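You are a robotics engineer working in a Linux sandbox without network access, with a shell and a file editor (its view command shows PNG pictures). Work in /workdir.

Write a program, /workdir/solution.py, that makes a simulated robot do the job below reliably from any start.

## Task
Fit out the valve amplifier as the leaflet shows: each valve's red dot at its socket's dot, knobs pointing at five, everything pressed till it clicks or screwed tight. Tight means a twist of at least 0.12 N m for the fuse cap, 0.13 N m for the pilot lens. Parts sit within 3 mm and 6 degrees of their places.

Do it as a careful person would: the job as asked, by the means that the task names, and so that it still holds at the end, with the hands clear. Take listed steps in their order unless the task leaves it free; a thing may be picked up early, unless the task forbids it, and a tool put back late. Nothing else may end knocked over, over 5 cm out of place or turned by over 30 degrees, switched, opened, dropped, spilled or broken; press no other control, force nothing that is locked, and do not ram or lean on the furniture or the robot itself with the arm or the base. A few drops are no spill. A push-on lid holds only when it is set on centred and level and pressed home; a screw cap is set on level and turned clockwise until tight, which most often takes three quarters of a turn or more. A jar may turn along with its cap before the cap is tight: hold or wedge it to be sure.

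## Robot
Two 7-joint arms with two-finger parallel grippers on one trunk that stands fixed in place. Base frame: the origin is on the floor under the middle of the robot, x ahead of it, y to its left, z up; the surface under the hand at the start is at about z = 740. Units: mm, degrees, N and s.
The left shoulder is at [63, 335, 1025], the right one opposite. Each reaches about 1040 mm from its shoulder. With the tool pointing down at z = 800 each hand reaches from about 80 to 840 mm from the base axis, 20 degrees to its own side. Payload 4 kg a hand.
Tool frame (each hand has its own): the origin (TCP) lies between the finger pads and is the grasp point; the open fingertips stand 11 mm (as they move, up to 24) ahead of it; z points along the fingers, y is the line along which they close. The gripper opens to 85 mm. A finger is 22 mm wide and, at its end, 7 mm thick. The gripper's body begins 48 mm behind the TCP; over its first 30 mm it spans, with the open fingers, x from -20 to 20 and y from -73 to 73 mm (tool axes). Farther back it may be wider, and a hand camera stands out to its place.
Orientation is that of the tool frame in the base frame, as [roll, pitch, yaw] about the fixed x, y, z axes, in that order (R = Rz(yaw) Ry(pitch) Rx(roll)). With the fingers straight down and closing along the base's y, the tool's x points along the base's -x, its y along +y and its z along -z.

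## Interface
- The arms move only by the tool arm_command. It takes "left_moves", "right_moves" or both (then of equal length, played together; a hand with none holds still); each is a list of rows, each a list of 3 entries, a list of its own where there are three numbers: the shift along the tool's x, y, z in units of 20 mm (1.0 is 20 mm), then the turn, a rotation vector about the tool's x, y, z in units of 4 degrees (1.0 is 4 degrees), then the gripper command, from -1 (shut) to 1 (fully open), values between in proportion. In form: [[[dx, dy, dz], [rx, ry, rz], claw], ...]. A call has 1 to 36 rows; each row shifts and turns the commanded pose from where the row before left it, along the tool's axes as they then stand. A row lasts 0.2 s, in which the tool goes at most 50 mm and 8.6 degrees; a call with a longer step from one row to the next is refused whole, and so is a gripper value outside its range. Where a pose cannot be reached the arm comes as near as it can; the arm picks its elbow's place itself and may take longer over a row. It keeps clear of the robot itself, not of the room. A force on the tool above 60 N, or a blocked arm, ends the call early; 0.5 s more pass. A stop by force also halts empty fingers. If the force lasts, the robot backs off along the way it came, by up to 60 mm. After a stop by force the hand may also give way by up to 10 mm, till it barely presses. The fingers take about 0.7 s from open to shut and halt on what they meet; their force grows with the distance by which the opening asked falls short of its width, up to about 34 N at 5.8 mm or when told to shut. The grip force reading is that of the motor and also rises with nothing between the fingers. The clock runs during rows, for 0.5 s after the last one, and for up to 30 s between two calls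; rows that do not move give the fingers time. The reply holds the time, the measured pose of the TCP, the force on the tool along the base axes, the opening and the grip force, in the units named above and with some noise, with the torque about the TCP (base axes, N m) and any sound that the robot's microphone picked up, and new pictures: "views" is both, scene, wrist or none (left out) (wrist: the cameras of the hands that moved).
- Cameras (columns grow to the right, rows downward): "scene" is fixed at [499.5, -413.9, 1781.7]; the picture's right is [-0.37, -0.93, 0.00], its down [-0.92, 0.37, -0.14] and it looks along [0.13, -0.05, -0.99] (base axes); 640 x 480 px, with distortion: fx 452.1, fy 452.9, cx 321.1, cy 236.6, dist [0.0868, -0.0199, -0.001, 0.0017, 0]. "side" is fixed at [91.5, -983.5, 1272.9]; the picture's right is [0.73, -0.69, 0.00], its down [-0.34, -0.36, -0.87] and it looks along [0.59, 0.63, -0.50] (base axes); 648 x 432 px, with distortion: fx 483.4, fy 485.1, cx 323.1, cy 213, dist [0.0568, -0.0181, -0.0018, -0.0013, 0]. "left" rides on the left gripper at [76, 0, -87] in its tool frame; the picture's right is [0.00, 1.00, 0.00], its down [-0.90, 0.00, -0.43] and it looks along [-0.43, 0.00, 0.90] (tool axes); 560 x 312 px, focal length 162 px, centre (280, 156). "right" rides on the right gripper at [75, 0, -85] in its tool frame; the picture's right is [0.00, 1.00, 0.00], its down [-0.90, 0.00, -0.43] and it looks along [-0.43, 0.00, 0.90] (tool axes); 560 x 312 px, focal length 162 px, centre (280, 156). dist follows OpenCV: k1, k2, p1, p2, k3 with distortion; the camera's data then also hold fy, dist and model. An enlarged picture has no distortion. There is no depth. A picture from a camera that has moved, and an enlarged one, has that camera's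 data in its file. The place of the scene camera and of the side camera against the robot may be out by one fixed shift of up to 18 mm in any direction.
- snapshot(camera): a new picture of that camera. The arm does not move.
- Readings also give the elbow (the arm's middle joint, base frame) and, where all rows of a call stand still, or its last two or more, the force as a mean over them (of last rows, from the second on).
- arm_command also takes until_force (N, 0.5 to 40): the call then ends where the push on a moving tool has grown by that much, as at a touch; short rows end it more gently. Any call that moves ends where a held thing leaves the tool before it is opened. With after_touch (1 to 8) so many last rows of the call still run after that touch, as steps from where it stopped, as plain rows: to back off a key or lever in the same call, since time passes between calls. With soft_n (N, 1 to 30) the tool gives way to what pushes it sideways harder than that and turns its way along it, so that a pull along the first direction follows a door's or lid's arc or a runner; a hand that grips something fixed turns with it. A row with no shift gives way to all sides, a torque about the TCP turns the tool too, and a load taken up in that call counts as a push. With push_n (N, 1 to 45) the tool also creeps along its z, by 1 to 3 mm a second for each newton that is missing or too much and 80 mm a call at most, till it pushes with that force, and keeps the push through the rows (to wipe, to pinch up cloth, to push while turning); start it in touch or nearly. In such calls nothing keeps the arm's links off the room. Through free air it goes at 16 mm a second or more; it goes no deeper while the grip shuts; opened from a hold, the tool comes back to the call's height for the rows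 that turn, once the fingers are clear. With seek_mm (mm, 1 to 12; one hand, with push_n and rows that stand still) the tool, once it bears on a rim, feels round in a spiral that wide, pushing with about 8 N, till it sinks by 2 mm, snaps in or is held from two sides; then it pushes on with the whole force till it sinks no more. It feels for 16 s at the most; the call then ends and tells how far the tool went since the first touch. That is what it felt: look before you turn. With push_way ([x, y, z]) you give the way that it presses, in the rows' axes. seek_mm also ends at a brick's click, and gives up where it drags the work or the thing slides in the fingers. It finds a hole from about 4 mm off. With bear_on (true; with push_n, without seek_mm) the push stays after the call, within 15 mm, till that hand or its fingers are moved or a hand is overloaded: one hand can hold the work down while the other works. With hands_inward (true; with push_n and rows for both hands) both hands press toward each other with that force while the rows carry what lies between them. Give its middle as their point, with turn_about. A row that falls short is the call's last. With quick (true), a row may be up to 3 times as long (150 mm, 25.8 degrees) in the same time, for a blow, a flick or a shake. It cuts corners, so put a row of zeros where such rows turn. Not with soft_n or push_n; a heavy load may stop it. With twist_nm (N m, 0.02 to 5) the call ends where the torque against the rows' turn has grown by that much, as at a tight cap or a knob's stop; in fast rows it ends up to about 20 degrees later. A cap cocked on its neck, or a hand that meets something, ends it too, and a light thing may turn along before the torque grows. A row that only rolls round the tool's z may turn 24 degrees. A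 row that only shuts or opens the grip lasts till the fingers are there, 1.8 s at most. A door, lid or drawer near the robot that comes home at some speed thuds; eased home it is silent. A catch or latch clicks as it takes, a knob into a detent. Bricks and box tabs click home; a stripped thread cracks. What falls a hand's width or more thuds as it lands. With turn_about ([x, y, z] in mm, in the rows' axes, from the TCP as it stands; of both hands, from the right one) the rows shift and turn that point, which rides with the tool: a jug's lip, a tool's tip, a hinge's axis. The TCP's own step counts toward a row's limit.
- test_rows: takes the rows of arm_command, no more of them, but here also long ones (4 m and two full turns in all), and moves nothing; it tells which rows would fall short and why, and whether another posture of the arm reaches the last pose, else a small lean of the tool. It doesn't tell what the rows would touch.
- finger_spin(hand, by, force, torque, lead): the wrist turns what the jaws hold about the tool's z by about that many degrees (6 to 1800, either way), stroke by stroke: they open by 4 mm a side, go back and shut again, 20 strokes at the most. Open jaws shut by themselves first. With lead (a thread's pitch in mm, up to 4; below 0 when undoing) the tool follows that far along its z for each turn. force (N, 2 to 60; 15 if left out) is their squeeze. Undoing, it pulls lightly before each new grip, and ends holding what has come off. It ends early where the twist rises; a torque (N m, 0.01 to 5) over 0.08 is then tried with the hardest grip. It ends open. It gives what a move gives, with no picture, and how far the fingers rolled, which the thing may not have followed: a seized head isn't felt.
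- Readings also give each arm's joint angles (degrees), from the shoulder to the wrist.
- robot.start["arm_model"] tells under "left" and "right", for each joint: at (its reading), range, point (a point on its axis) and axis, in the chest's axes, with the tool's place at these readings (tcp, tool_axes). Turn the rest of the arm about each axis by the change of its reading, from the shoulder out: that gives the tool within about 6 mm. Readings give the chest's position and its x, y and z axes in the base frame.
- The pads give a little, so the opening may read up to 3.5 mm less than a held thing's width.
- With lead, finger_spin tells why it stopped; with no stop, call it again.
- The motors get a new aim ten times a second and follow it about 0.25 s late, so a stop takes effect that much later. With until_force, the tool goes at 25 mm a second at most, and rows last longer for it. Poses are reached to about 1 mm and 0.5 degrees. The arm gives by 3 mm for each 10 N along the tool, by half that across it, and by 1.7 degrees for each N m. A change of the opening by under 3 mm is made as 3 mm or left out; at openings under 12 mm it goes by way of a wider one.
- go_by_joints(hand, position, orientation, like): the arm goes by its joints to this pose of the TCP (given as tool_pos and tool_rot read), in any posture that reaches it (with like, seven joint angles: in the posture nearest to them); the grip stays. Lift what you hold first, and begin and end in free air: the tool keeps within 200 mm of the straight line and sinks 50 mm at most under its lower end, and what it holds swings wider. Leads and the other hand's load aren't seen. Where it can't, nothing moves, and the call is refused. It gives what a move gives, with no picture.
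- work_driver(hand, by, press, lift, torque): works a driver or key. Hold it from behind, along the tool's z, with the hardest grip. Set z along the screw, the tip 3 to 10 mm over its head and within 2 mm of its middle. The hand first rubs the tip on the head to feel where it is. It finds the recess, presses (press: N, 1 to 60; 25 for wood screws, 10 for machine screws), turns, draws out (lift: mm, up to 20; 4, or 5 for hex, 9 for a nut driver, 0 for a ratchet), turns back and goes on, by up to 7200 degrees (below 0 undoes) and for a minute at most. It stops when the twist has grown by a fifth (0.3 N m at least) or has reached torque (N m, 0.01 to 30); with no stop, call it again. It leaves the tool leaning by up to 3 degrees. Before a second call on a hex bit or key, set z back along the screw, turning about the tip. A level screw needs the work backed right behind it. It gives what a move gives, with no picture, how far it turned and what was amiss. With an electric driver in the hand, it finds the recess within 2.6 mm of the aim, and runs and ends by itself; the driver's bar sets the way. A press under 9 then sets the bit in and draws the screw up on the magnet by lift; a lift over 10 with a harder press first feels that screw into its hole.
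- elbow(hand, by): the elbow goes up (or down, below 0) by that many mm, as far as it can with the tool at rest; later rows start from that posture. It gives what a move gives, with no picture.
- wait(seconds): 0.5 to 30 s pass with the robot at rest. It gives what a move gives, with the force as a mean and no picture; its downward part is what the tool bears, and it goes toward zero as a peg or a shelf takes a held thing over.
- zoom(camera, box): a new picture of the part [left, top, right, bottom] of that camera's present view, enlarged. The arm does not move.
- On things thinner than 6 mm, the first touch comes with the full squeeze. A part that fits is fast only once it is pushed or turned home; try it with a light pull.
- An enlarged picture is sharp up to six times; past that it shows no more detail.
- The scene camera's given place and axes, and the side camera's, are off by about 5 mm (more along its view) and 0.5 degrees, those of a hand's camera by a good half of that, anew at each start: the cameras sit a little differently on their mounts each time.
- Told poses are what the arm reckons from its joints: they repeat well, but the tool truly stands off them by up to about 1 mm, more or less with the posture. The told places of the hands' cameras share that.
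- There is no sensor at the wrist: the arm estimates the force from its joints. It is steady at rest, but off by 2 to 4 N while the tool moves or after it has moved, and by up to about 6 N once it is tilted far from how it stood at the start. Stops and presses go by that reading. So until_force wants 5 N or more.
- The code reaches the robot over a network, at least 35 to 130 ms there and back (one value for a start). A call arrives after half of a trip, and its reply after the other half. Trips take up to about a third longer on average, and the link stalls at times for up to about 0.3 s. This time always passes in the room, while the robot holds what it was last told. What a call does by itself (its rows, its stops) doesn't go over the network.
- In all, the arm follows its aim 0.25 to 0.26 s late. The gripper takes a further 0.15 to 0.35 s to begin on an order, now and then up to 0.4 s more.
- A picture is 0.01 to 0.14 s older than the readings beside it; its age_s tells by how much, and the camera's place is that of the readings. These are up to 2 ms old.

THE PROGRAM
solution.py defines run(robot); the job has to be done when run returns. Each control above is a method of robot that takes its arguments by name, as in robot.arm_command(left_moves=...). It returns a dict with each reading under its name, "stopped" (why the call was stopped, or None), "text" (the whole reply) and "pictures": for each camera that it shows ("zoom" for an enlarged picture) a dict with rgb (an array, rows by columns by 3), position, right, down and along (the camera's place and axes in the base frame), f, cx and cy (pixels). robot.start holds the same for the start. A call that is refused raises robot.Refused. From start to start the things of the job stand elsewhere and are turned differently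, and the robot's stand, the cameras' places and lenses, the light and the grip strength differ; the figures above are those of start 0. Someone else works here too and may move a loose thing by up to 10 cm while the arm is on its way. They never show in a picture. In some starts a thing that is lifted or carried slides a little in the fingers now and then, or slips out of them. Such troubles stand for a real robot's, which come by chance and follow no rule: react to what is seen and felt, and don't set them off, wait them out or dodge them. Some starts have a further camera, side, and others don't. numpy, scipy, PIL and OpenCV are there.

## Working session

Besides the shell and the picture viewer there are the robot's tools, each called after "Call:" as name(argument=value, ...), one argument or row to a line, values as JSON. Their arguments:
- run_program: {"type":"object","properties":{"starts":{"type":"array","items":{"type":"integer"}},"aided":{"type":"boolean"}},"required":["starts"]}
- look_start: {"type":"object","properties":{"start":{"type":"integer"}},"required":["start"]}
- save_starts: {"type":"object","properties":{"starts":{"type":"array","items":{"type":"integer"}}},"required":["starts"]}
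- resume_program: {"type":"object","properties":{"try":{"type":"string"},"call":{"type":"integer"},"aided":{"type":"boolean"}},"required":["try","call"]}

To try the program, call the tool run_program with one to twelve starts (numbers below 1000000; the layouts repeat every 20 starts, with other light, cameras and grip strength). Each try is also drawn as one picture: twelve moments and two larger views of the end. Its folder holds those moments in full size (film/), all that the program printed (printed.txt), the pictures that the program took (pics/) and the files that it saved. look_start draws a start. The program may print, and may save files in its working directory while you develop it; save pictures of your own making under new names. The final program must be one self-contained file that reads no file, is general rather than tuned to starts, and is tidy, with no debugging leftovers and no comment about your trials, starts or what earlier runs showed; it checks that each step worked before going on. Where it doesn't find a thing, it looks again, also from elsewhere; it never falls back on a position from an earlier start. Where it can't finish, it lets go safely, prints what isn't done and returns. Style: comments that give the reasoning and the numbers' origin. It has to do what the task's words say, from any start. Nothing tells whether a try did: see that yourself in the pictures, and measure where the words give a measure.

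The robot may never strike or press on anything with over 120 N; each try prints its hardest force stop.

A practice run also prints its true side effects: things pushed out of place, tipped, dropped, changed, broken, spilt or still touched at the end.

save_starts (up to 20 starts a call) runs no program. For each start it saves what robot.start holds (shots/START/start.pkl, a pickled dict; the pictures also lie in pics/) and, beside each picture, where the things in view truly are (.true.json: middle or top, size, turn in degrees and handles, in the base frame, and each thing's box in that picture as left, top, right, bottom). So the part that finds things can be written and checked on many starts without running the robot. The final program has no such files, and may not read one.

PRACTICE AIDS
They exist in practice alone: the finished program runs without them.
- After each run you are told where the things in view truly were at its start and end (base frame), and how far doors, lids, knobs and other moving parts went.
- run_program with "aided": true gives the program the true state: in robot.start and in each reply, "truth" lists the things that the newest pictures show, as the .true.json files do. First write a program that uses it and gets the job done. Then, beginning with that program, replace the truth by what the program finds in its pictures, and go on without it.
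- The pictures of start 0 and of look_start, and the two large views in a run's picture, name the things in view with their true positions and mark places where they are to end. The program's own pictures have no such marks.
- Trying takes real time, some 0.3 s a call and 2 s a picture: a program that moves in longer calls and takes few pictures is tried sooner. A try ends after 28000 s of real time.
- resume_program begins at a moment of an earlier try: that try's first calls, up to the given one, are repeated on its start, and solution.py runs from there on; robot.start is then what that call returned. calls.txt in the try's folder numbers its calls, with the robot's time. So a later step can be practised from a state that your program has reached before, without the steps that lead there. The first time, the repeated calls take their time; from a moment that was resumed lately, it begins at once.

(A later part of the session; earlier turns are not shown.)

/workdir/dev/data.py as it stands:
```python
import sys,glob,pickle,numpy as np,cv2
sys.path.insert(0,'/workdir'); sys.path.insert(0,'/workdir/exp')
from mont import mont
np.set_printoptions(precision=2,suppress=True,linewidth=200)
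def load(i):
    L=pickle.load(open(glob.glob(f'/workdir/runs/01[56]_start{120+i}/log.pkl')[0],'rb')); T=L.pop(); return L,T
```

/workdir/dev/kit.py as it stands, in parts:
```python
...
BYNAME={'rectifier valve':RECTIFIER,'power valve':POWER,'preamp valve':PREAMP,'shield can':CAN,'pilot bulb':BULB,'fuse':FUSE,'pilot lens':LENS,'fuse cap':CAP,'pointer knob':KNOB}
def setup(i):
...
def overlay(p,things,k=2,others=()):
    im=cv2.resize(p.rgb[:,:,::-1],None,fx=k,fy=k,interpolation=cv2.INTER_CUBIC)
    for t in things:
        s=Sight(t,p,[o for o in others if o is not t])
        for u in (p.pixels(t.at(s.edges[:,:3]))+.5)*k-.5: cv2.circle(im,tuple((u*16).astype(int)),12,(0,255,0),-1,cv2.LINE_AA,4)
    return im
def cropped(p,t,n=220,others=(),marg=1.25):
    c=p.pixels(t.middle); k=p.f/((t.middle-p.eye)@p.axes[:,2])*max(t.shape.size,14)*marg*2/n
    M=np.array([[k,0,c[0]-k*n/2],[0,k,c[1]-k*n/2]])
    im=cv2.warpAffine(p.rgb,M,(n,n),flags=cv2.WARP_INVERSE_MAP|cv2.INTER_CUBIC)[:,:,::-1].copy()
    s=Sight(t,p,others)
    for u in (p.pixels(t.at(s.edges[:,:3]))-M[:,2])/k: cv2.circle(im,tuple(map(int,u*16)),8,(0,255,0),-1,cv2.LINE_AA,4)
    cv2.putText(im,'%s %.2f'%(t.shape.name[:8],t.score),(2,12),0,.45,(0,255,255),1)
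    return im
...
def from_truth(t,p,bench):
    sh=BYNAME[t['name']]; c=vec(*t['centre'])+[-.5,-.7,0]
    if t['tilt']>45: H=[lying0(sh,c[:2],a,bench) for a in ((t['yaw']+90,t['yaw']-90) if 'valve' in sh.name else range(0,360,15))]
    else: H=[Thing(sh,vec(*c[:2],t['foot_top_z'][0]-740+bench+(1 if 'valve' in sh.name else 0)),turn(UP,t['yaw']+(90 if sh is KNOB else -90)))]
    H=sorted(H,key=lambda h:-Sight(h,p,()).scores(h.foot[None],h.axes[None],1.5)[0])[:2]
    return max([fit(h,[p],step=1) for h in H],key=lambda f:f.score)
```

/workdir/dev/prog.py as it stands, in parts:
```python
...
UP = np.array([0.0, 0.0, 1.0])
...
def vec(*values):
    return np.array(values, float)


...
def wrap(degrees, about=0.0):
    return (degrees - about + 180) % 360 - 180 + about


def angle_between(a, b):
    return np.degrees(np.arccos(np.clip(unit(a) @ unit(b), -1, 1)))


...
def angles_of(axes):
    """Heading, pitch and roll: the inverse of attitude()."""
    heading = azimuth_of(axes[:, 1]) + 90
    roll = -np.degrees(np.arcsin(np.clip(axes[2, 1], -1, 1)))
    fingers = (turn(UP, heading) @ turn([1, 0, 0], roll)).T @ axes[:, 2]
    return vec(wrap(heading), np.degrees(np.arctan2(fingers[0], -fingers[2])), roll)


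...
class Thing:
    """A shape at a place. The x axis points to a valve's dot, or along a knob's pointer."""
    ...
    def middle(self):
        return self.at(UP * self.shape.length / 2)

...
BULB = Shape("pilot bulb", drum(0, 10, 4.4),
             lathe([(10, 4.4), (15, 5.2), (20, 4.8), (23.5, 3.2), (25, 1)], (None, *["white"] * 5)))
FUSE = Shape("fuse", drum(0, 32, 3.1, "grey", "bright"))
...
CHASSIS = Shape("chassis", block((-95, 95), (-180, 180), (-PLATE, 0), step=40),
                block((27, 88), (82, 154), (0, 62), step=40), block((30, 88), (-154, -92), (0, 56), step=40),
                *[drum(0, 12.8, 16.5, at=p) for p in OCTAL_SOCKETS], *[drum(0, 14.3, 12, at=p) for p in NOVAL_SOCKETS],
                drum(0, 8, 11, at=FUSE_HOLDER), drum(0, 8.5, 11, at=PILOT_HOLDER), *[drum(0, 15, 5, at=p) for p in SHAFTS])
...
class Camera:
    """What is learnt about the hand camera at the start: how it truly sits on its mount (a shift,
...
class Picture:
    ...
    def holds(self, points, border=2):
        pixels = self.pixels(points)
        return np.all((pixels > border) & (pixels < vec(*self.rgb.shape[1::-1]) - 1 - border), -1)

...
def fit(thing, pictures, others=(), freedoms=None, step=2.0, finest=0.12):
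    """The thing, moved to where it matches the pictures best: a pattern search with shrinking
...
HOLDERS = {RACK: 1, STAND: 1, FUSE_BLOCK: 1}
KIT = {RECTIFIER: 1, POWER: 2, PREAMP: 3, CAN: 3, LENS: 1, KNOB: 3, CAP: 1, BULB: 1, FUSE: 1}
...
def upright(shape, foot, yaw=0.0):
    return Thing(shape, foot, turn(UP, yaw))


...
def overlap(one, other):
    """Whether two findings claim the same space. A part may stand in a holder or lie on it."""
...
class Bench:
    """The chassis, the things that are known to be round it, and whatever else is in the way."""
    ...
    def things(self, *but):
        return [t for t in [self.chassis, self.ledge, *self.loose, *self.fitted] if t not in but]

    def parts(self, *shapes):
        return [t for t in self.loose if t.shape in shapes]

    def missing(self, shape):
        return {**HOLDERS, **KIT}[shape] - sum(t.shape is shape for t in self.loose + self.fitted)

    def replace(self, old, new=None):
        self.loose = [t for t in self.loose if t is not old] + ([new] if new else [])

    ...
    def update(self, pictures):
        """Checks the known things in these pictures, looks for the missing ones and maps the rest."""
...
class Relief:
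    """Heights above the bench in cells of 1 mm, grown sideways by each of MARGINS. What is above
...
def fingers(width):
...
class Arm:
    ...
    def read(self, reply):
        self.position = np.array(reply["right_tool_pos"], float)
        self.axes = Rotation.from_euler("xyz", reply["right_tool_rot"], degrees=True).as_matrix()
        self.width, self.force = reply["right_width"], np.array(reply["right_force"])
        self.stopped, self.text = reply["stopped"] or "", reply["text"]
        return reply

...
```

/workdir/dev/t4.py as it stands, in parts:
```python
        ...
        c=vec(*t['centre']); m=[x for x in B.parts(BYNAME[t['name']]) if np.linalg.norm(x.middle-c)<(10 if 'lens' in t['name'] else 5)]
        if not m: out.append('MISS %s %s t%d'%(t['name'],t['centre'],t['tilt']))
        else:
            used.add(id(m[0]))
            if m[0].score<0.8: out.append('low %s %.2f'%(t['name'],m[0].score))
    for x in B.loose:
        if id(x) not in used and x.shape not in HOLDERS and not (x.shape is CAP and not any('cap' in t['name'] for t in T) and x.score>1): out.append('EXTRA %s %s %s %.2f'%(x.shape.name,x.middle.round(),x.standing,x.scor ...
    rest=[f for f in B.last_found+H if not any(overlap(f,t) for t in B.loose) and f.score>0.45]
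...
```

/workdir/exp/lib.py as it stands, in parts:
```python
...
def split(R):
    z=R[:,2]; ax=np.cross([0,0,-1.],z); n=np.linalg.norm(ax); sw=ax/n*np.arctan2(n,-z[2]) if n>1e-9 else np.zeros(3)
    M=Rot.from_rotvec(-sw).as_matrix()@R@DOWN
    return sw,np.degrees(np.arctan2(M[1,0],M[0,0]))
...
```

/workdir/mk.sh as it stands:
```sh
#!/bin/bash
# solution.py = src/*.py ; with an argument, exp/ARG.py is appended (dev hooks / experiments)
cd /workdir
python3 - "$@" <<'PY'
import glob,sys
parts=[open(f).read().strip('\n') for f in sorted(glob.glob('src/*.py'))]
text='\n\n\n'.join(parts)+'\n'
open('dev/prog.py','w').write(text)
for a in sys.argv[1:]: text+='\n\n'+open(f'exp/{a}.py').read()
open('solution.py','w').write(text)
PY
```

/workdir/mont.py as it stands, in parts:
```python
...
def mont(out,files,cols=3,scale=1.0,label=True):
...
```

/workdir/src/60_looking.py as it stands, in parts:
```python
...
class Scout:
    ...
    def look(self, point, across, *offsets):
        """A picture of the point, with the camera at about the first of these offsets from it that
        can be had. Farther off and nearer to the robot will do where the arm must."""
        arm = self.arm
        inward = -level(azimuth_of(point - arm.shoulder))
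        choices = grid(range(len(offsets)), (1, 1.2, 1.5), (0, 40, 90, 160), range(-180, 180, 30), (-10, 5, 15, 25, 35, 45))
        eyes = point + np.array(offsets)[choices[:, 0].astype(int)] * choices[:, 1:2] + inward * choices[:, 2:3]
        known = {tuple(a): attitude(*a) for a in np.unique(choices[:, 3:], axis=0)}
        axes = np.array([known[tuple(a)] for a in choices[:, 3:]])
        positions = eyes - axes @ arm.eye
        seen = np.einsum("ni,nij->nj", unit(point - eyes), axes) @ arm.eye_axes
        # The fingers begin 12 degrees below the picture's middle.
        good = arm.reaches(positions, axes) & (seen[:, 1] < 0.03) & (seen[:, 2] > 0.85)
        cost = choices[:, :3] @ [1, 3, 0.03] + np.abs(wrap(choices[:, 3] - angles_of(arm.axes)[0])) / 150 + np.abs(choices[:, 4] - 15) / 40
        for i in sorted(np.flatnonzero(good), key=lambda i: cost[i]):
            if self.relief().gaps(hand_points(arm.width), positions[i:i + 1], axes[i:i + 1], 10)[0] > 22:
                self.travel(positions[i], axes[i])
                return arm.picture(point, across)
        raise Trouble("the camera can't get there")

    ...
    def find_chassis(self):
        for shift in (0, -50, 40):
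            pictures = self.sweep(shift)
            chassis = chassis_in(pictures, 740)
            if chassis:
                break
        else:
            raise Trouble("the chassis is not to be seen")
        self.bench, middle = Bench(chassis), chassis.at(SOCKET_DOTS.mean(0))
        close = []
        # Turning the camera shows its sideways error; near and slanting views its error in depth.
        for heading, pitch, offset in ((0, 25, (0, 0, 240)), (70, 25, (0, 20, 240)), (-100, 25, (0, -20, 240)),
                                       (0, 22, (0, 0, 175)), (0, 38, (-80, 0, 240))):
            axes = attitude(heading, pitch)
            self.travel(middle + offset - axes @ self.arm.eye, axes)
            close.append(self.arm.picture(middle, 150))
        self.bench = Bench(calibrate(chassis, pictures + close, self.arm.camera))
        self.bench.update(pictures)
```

```bash
cd /workdir; ls runs/020_start141/pics | head -40; cat runs/020_start141/pics/$(ls runs/020_start141/pics | grep json | head -1); head -8 runs/020_start141/calls.txt | cut -c1-200
cat >> dev/kit.py <<'EOF'
def sweep_of(run):
    L=pickle.load(open(f'/workdir/runs/{run}/log.pkl','rb')); err,neu,foot,yaw=L.pop(); cam=Camera(); cam.error=err; cam.neutral=neu
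    return [Picture(d,cam,Thing(fingers(round(d['w'])),d['tp'],d['tR'])) for d in L], upright(CHASSIS,foot,yaw)
def compare(B,T):
    out=[]; used=set()
    for t in T:
        n=t['name'].replace('glass fuse','fuse')
        if n not in BYNAME: continue
        c=vec(*t['centre']); m=[x for x in B.parts(BYNAME[n]) if np.linalg.norm(x.middle-c)<(10 if 'lens' in n else 5)]
        if not m: out.append('MISS %s %s t%d'%(n,t['centre'],t['tilt']))
        else:
            used.add(id(m[0]))
            if m[0].score<0.75: out.append('low %s %.2f'%(n,m[0].score))
    for x in B.parts(*KIT):
        if id(x) not in used and any(BYNAME.get(t['name'].replace('glass fuse','fuse')) is x.shape for t in T): out.append('EXTRA %s %s %s %.2f'%(x.shape.name,x.middle.round(),x.standing,x.score))
    out+=['none:'+s.name for s in {**HOLDERS,**KIT} if B.missing(s)]
    return out
EOF
cat > dev/t5.py <<'EOF'
from kit import *
import glob,os
ims=[]
for run in sys.argv[1:]:
    P,ch=sweep_of(run); i=int(run.split('start')[1])%20; T=load(i)[1]; S=P[:12]; B=Bench(ch); t0=time.time()
    B.update(S); t1=time.time()
    rest=[f for f in B.last_found if not any(overlap(f,t) for t in B.loose) and f.score>0.45]
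    print(i,'%.1f'%(t1-t0),[round(float(x.score),2) for x in B.loose if x.shape in HOLDERS],compare(B,T),'| unused:',['%s %s %.2f'%(f.shape.name,f.middle[:2].round(),f.score) for f in sorted(rest,key=lambda f:-f.score)[:3]])
    if len(sys.argv)==2:
        print([(t.shape.name,t.middle.round().tolist(),round(float(t.score),2)) for t in B.loose])
        mont('../v/a.png',[overlay(p,B.loose,1,B.things()) for p in S],3)
        cv2.imwrite('../v/b.png',cv2.flip(Relief(B.level,B.things(),B.clutter).grown[1]*np.uint8(2),-1))
EOF
cd dev; python3 t5.py 020_start141
```

```text
000_left.json
000_left.png
000_right.json
000_right.png
000_scene.json
000_scene.png
000_side.json
000_side.png
007_zoom.json
007_zoom.png
009_zoom.json
009_zoom.png
012_zoom.json
012_zoom.png
016_zoom.json
016_zoom.png
019_zoom.json
019_zoom.png
021_zoom.json
021_zoom.png
024_zoom.json
024_zoom.png
026_zoom.json
026_zoom.png
030_zoom.json
030_zoom.png
032_zoom.json
032_zoom.png
035_zoom.json
035_zoom.png
037_zoom.json
037_zoom.png
041_zoom.json
041_zoom.png
043_zoom.json
043_zoom.png
046_zoom.json
046_zoom.png
050_zoom.json
050_zoom.png
{"position": [377.9, -71.5, 1114.7], "right": [0.0001, 1.0, 0.0006], "down": [0.9023, -0.0004, 0.4311], "along": [0.4311, 0.0004, -0.9024], "f": 162.0, "cx": 280.0, "cy": 156.0, "age_s": 0.042}1 5.3 s arm_command
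2 6.0 s arm_command
3 9.2 s arm_command
4 10.4 s arm_command
5 10.4 s zoom
6 13.3 s arm_command
7 13.3 s zoom
8 16.2 s arm_command
1 11.3 [1.25, 0.66, 1.48] ['MISS pilot bulb [651.0, -697.0, 752.0] t0', 'low power valve 0.74', 'MISS fuse [605.0, -702.0, 760.0] t0', 'MISS pilot lens [np.float64(807.5242104582919), np.float64(-781.7590875387847), np.float64(752.0)] t90', 'EXTRA pilot lens [ 796. -780.  750.] False 1.57', 'EXTRA fuse [ 650. -697.  757.] True 0.94', 'none:pilot bulb'] | unused: ['preamp valve [553.  15.] 0.58', 'preamp valve [624. -55.] 0.53']
[('valve rack', [610.0, -205.0, 752.0], 1.25), ('rail stand', [797.0, -181.0, 751.0], 0.66), ('guard rail', [820.0, -188.0, 815.0], 0.0), ('guard rail', [774.0, -175.0, 815.0], 0.0), ('fuse block', [600.0, -733.0, 749.0], 1.48), ('pilot lens', [796.0, -780.0, 750.0], 1.57), ('knob', [600.0, -547.0, 751.0], 1.5), ('knob', [569.0, -486.0, 751.0], 1.5), ('knob', [514.0, -532.0, 751.0], 1.05), ('rectifier valve', [638.0, -115.0, 757.0], 1.26), ('power valve', [610.0, -179.0, 798.0], 1.0), ('power valve', [551.0, -133.0, 757.0], 0.74), ('shield can', [578.0, -352.0, 755.0], 1.67), ('shield can', [494.0, -375.0, 755.0], 1.56), ('shield can', [475.0, -612.0, 755.0], 1.31), ('preamp valve', [709.0, -249.0, 751.0], 1.14), ('preamp valve', [608.0, -237.0, 782.0], 1.11), ('preamp valve', [495.0, -205.0, 751.0], 0.96), ('fuse cap', [578.0, -417.0, 751.0], 1.01), ('fuse', [650.0, -697.0, 757.0], 0.94)]
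```

View /workdir/v/a.png

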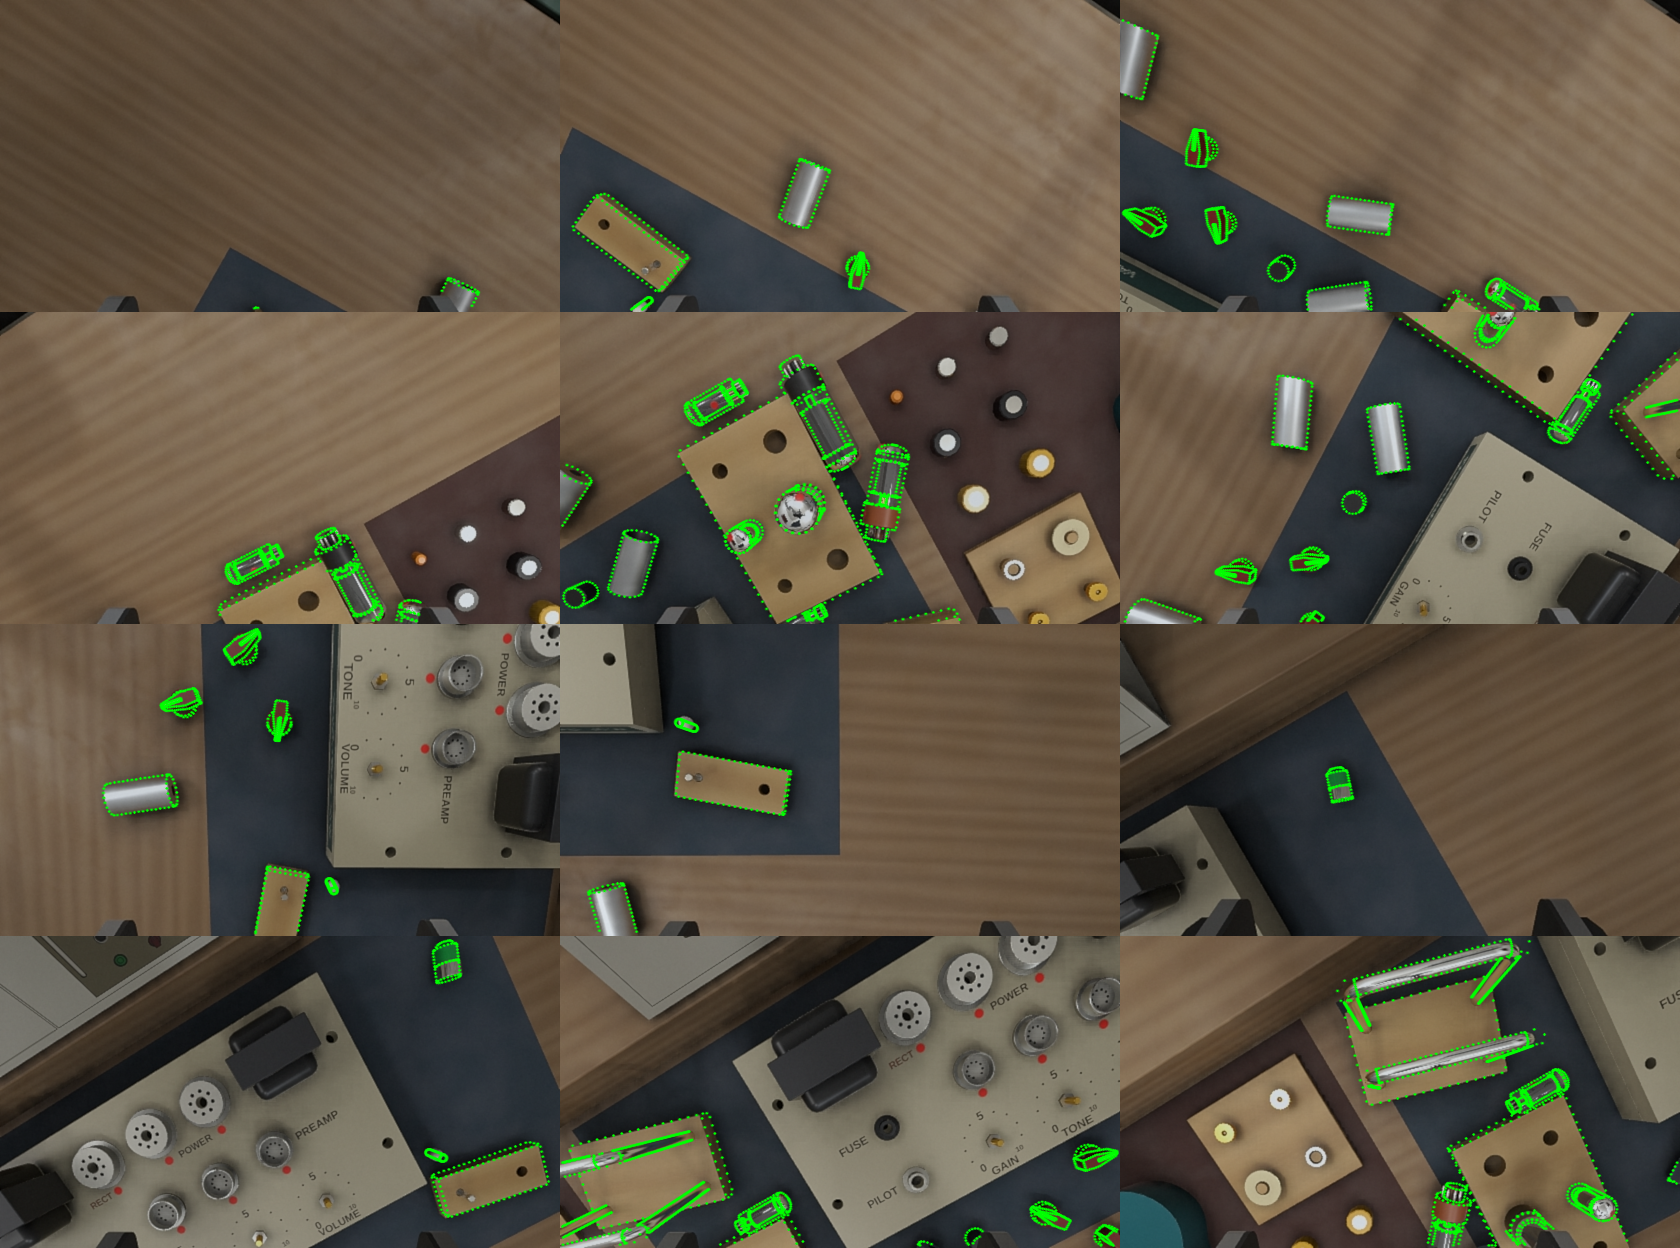

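View /workdir/v/b.png

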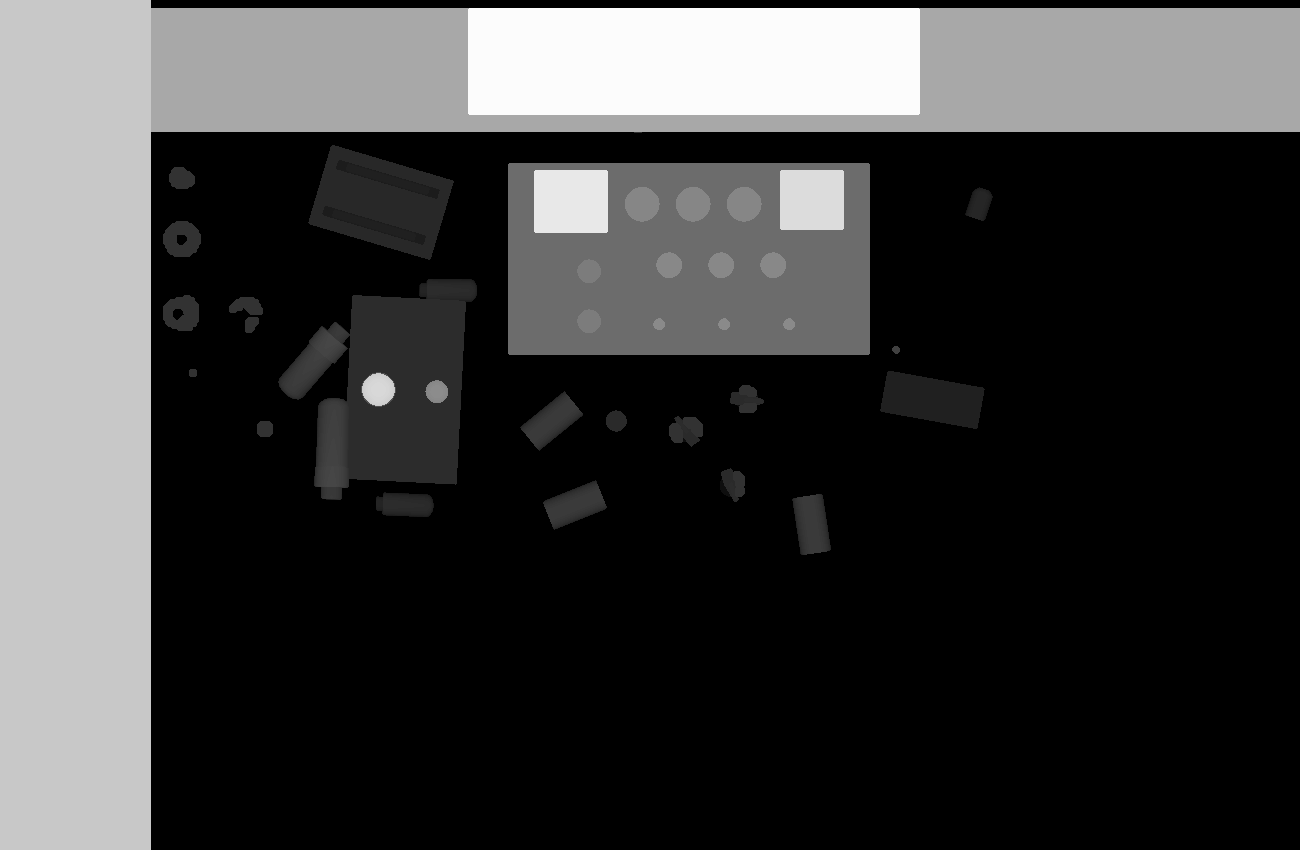

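```bash
cd /workdir; python3 - <<'EOF'
import re
s=open('src/60_looking.py').read()
s=s.replace("(0, 22, (0, 0, 175)), (0, 38, (-80, 0, 240))):","(0, 22, (0, 0, 175)), (0, 12, (55, 0, 240))):")
s=s.replace("""        cost = choices[:, :3] @ [1, 3, 0.03] + np.abs(wrap(choices[:, 3] - angles_of(arm.axes)[0])) / 150 + np.abs(choices[:, 4] - 15) / 40
""","""        cost = choices[:, :3] @ [1, 3, 0.03] + np.abs(choices[:, 3]) / 150 + np.abs(choices[:, 4] - 15) / 40
""")
open('src/60_looking.py','w').write(s)
EOF
./mk.sh e14
cat > dev/t6.py <<'EOF'
from kit import *
ims=[]
for i in range(20):
    P,T,ch=setup(i); B=Bench(ch)
    for t in T:
        n=t['name'].replace('glass fuse','fuse')
        if n not in('fuse','pilot bulb'): continue
        c=vec(*t['centre']); S=[p for p in P[:12] if p.holds(c,20)]; S.sort(key=lambda p:angle_between(p.eye-c,UP))
        if not S: continue
        f=from_truth(dict(t,name=n),S[0],B.level)
        o=BULB if n=='fuse' else FUSE
        g=fit(upright(o,vec(*f.foot[:2],B.level)),S[:2],step=2); f=fit(f,S[:2],step=1)
        print(i,n,'%.2f  as other %.2f  slant %.0f'%(f.score,g.score,angle_between(S[0].eye-c,UP)),f.foot)
        ims.append(cropped(S[0],f,130))
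mont('../v/a.png',ims,10)
EOF
cd dev; python3 t6.py
```

```text
0 pilot bulb 1.30  as other 0.83  slant 18 [ 449.38 -706.45  739.77]
1 pilot bulb 1.11  as other 1.20  slant 9 [ 651.25 -697.33  740.46]
1 fuse -0.09  as other -0.43  slant 6 [ 604.75 -702.83  744.46]
2 fuse -0.06  as other -0.40  slant 7 [ 576.88 -702.83  741.09]
2 pilot bulb 1.41  as other 0.87  slant 17 [ 475.   -681.45  737.09]
3 pilot bulb 1.33  as other 1.32  slant 16 [ 565.12 -596.45  739.52]
3 fuse 0.07  as other -0.37  slant 6 [ 626.5  -712.83  743.52]
4 fuse 0.29  as other -0.45  slant 13 [ 699.62 -713.7   744.56]
4 pilot bulb 0.21  as other 0.87  slant 22 [ 424.12 -677.08  740.56]
5 fuse 0.09  as other -0.55  slant 22 [ 778.25 -783.58  743.14]
5 pilot bulb 1.53  as other 1.07  slant 4 [ 579.25 -442.82  739.14]
6 pilot bulb 1.33  as other 0.94  slant 17 [ 487.25 -666.08  740.03]
6 fuse -0.06  as other -0.52  slant 4 [ 600.25 -717.83  744.03]
7 pilot bulb 1.57  as other 1.04  slant 16 [ 720.5  -790.45  739.68]
7 fuse -0.08  as other -0.54  slant 3 [ 587.25 -730.83  743.68]
8 pilot bulb 1.43  as other 1.23  slant 8 [ 621.62 -681.83  739.46]
8 fuse -0.51  as other -0.55  slant 31 [ 597.75 -737.33  743.46]
9 fuse 0.49  as other -0.35  slant 15 [ 718.5  -711.33  744.02]
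9 pilot bulb 1.39  as other 0.98  slant 12 [ 525.12 -681.95  740.02]
10 pilot bulb 1.51  as other 0.94  slant 24 [ 793.88 -810.83  737.7 ]
10 fuse -0.55  as other -0.63  slant 30 [ 571.75 -734.95  741.7 ]
11 pilot bulb 1.20  as other 1.30  slant 17 [ 613.38 -609.58  738.57]
12 fuse -0.40  as other -0.57  slant 30 [ 610.   -734.45  743.86]
12 pilot bulb 1.19  as other 0.20  slant 34 [ 450.62 -472.45  739.86]
13 pilot bulb 1.59  as other 0.98  slant 34 [ 474.12 -761.83  740.07]
13 fuse 0.02  as other -0.41  slant 9 [ 542.25 -707.33  744.07]
14 pilot bulb 1.54  as other 0.98  slant 15 [ 720.12 -803.7   739.73]
14 fuse -0.03  as other -0.26  slant 6 [ 607.75 -703.83  743.73]
15 pilot bulb 1.45  as other 1.22  slant 7 [ 563.   -792.58  739.61]
16 fuse 0.14  as other -0.25  slant 4 [ 620.5  -721.95  745.14]
16 pilot bulb 1.60  as other 0.82  slant 13 [ 584.5  -854.95  741.14]
17 fuse -0.07  as other -0.49  slant 5 [ 619.25 -712.2   743.2 ]
17 pilot bulb 1.30  as other 0.87  slant 19 [ 468.75 -665.33  739.2 ]
18 fuse 0.15  as other -0.54  slant 18 [ 739.12 -789.58  744.01]
18 pilot bulb 0.97  as other 0.49  slant 30 [ 606.88 -467.7   740.01]
19 pilot bulb 1.56  as other 0.88  slant 23 [ 769.25 -845.58  741.15]
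19 fuse -0.25  as other -0.44  slant 30 [ 643.88 -734.58  745.15]
```

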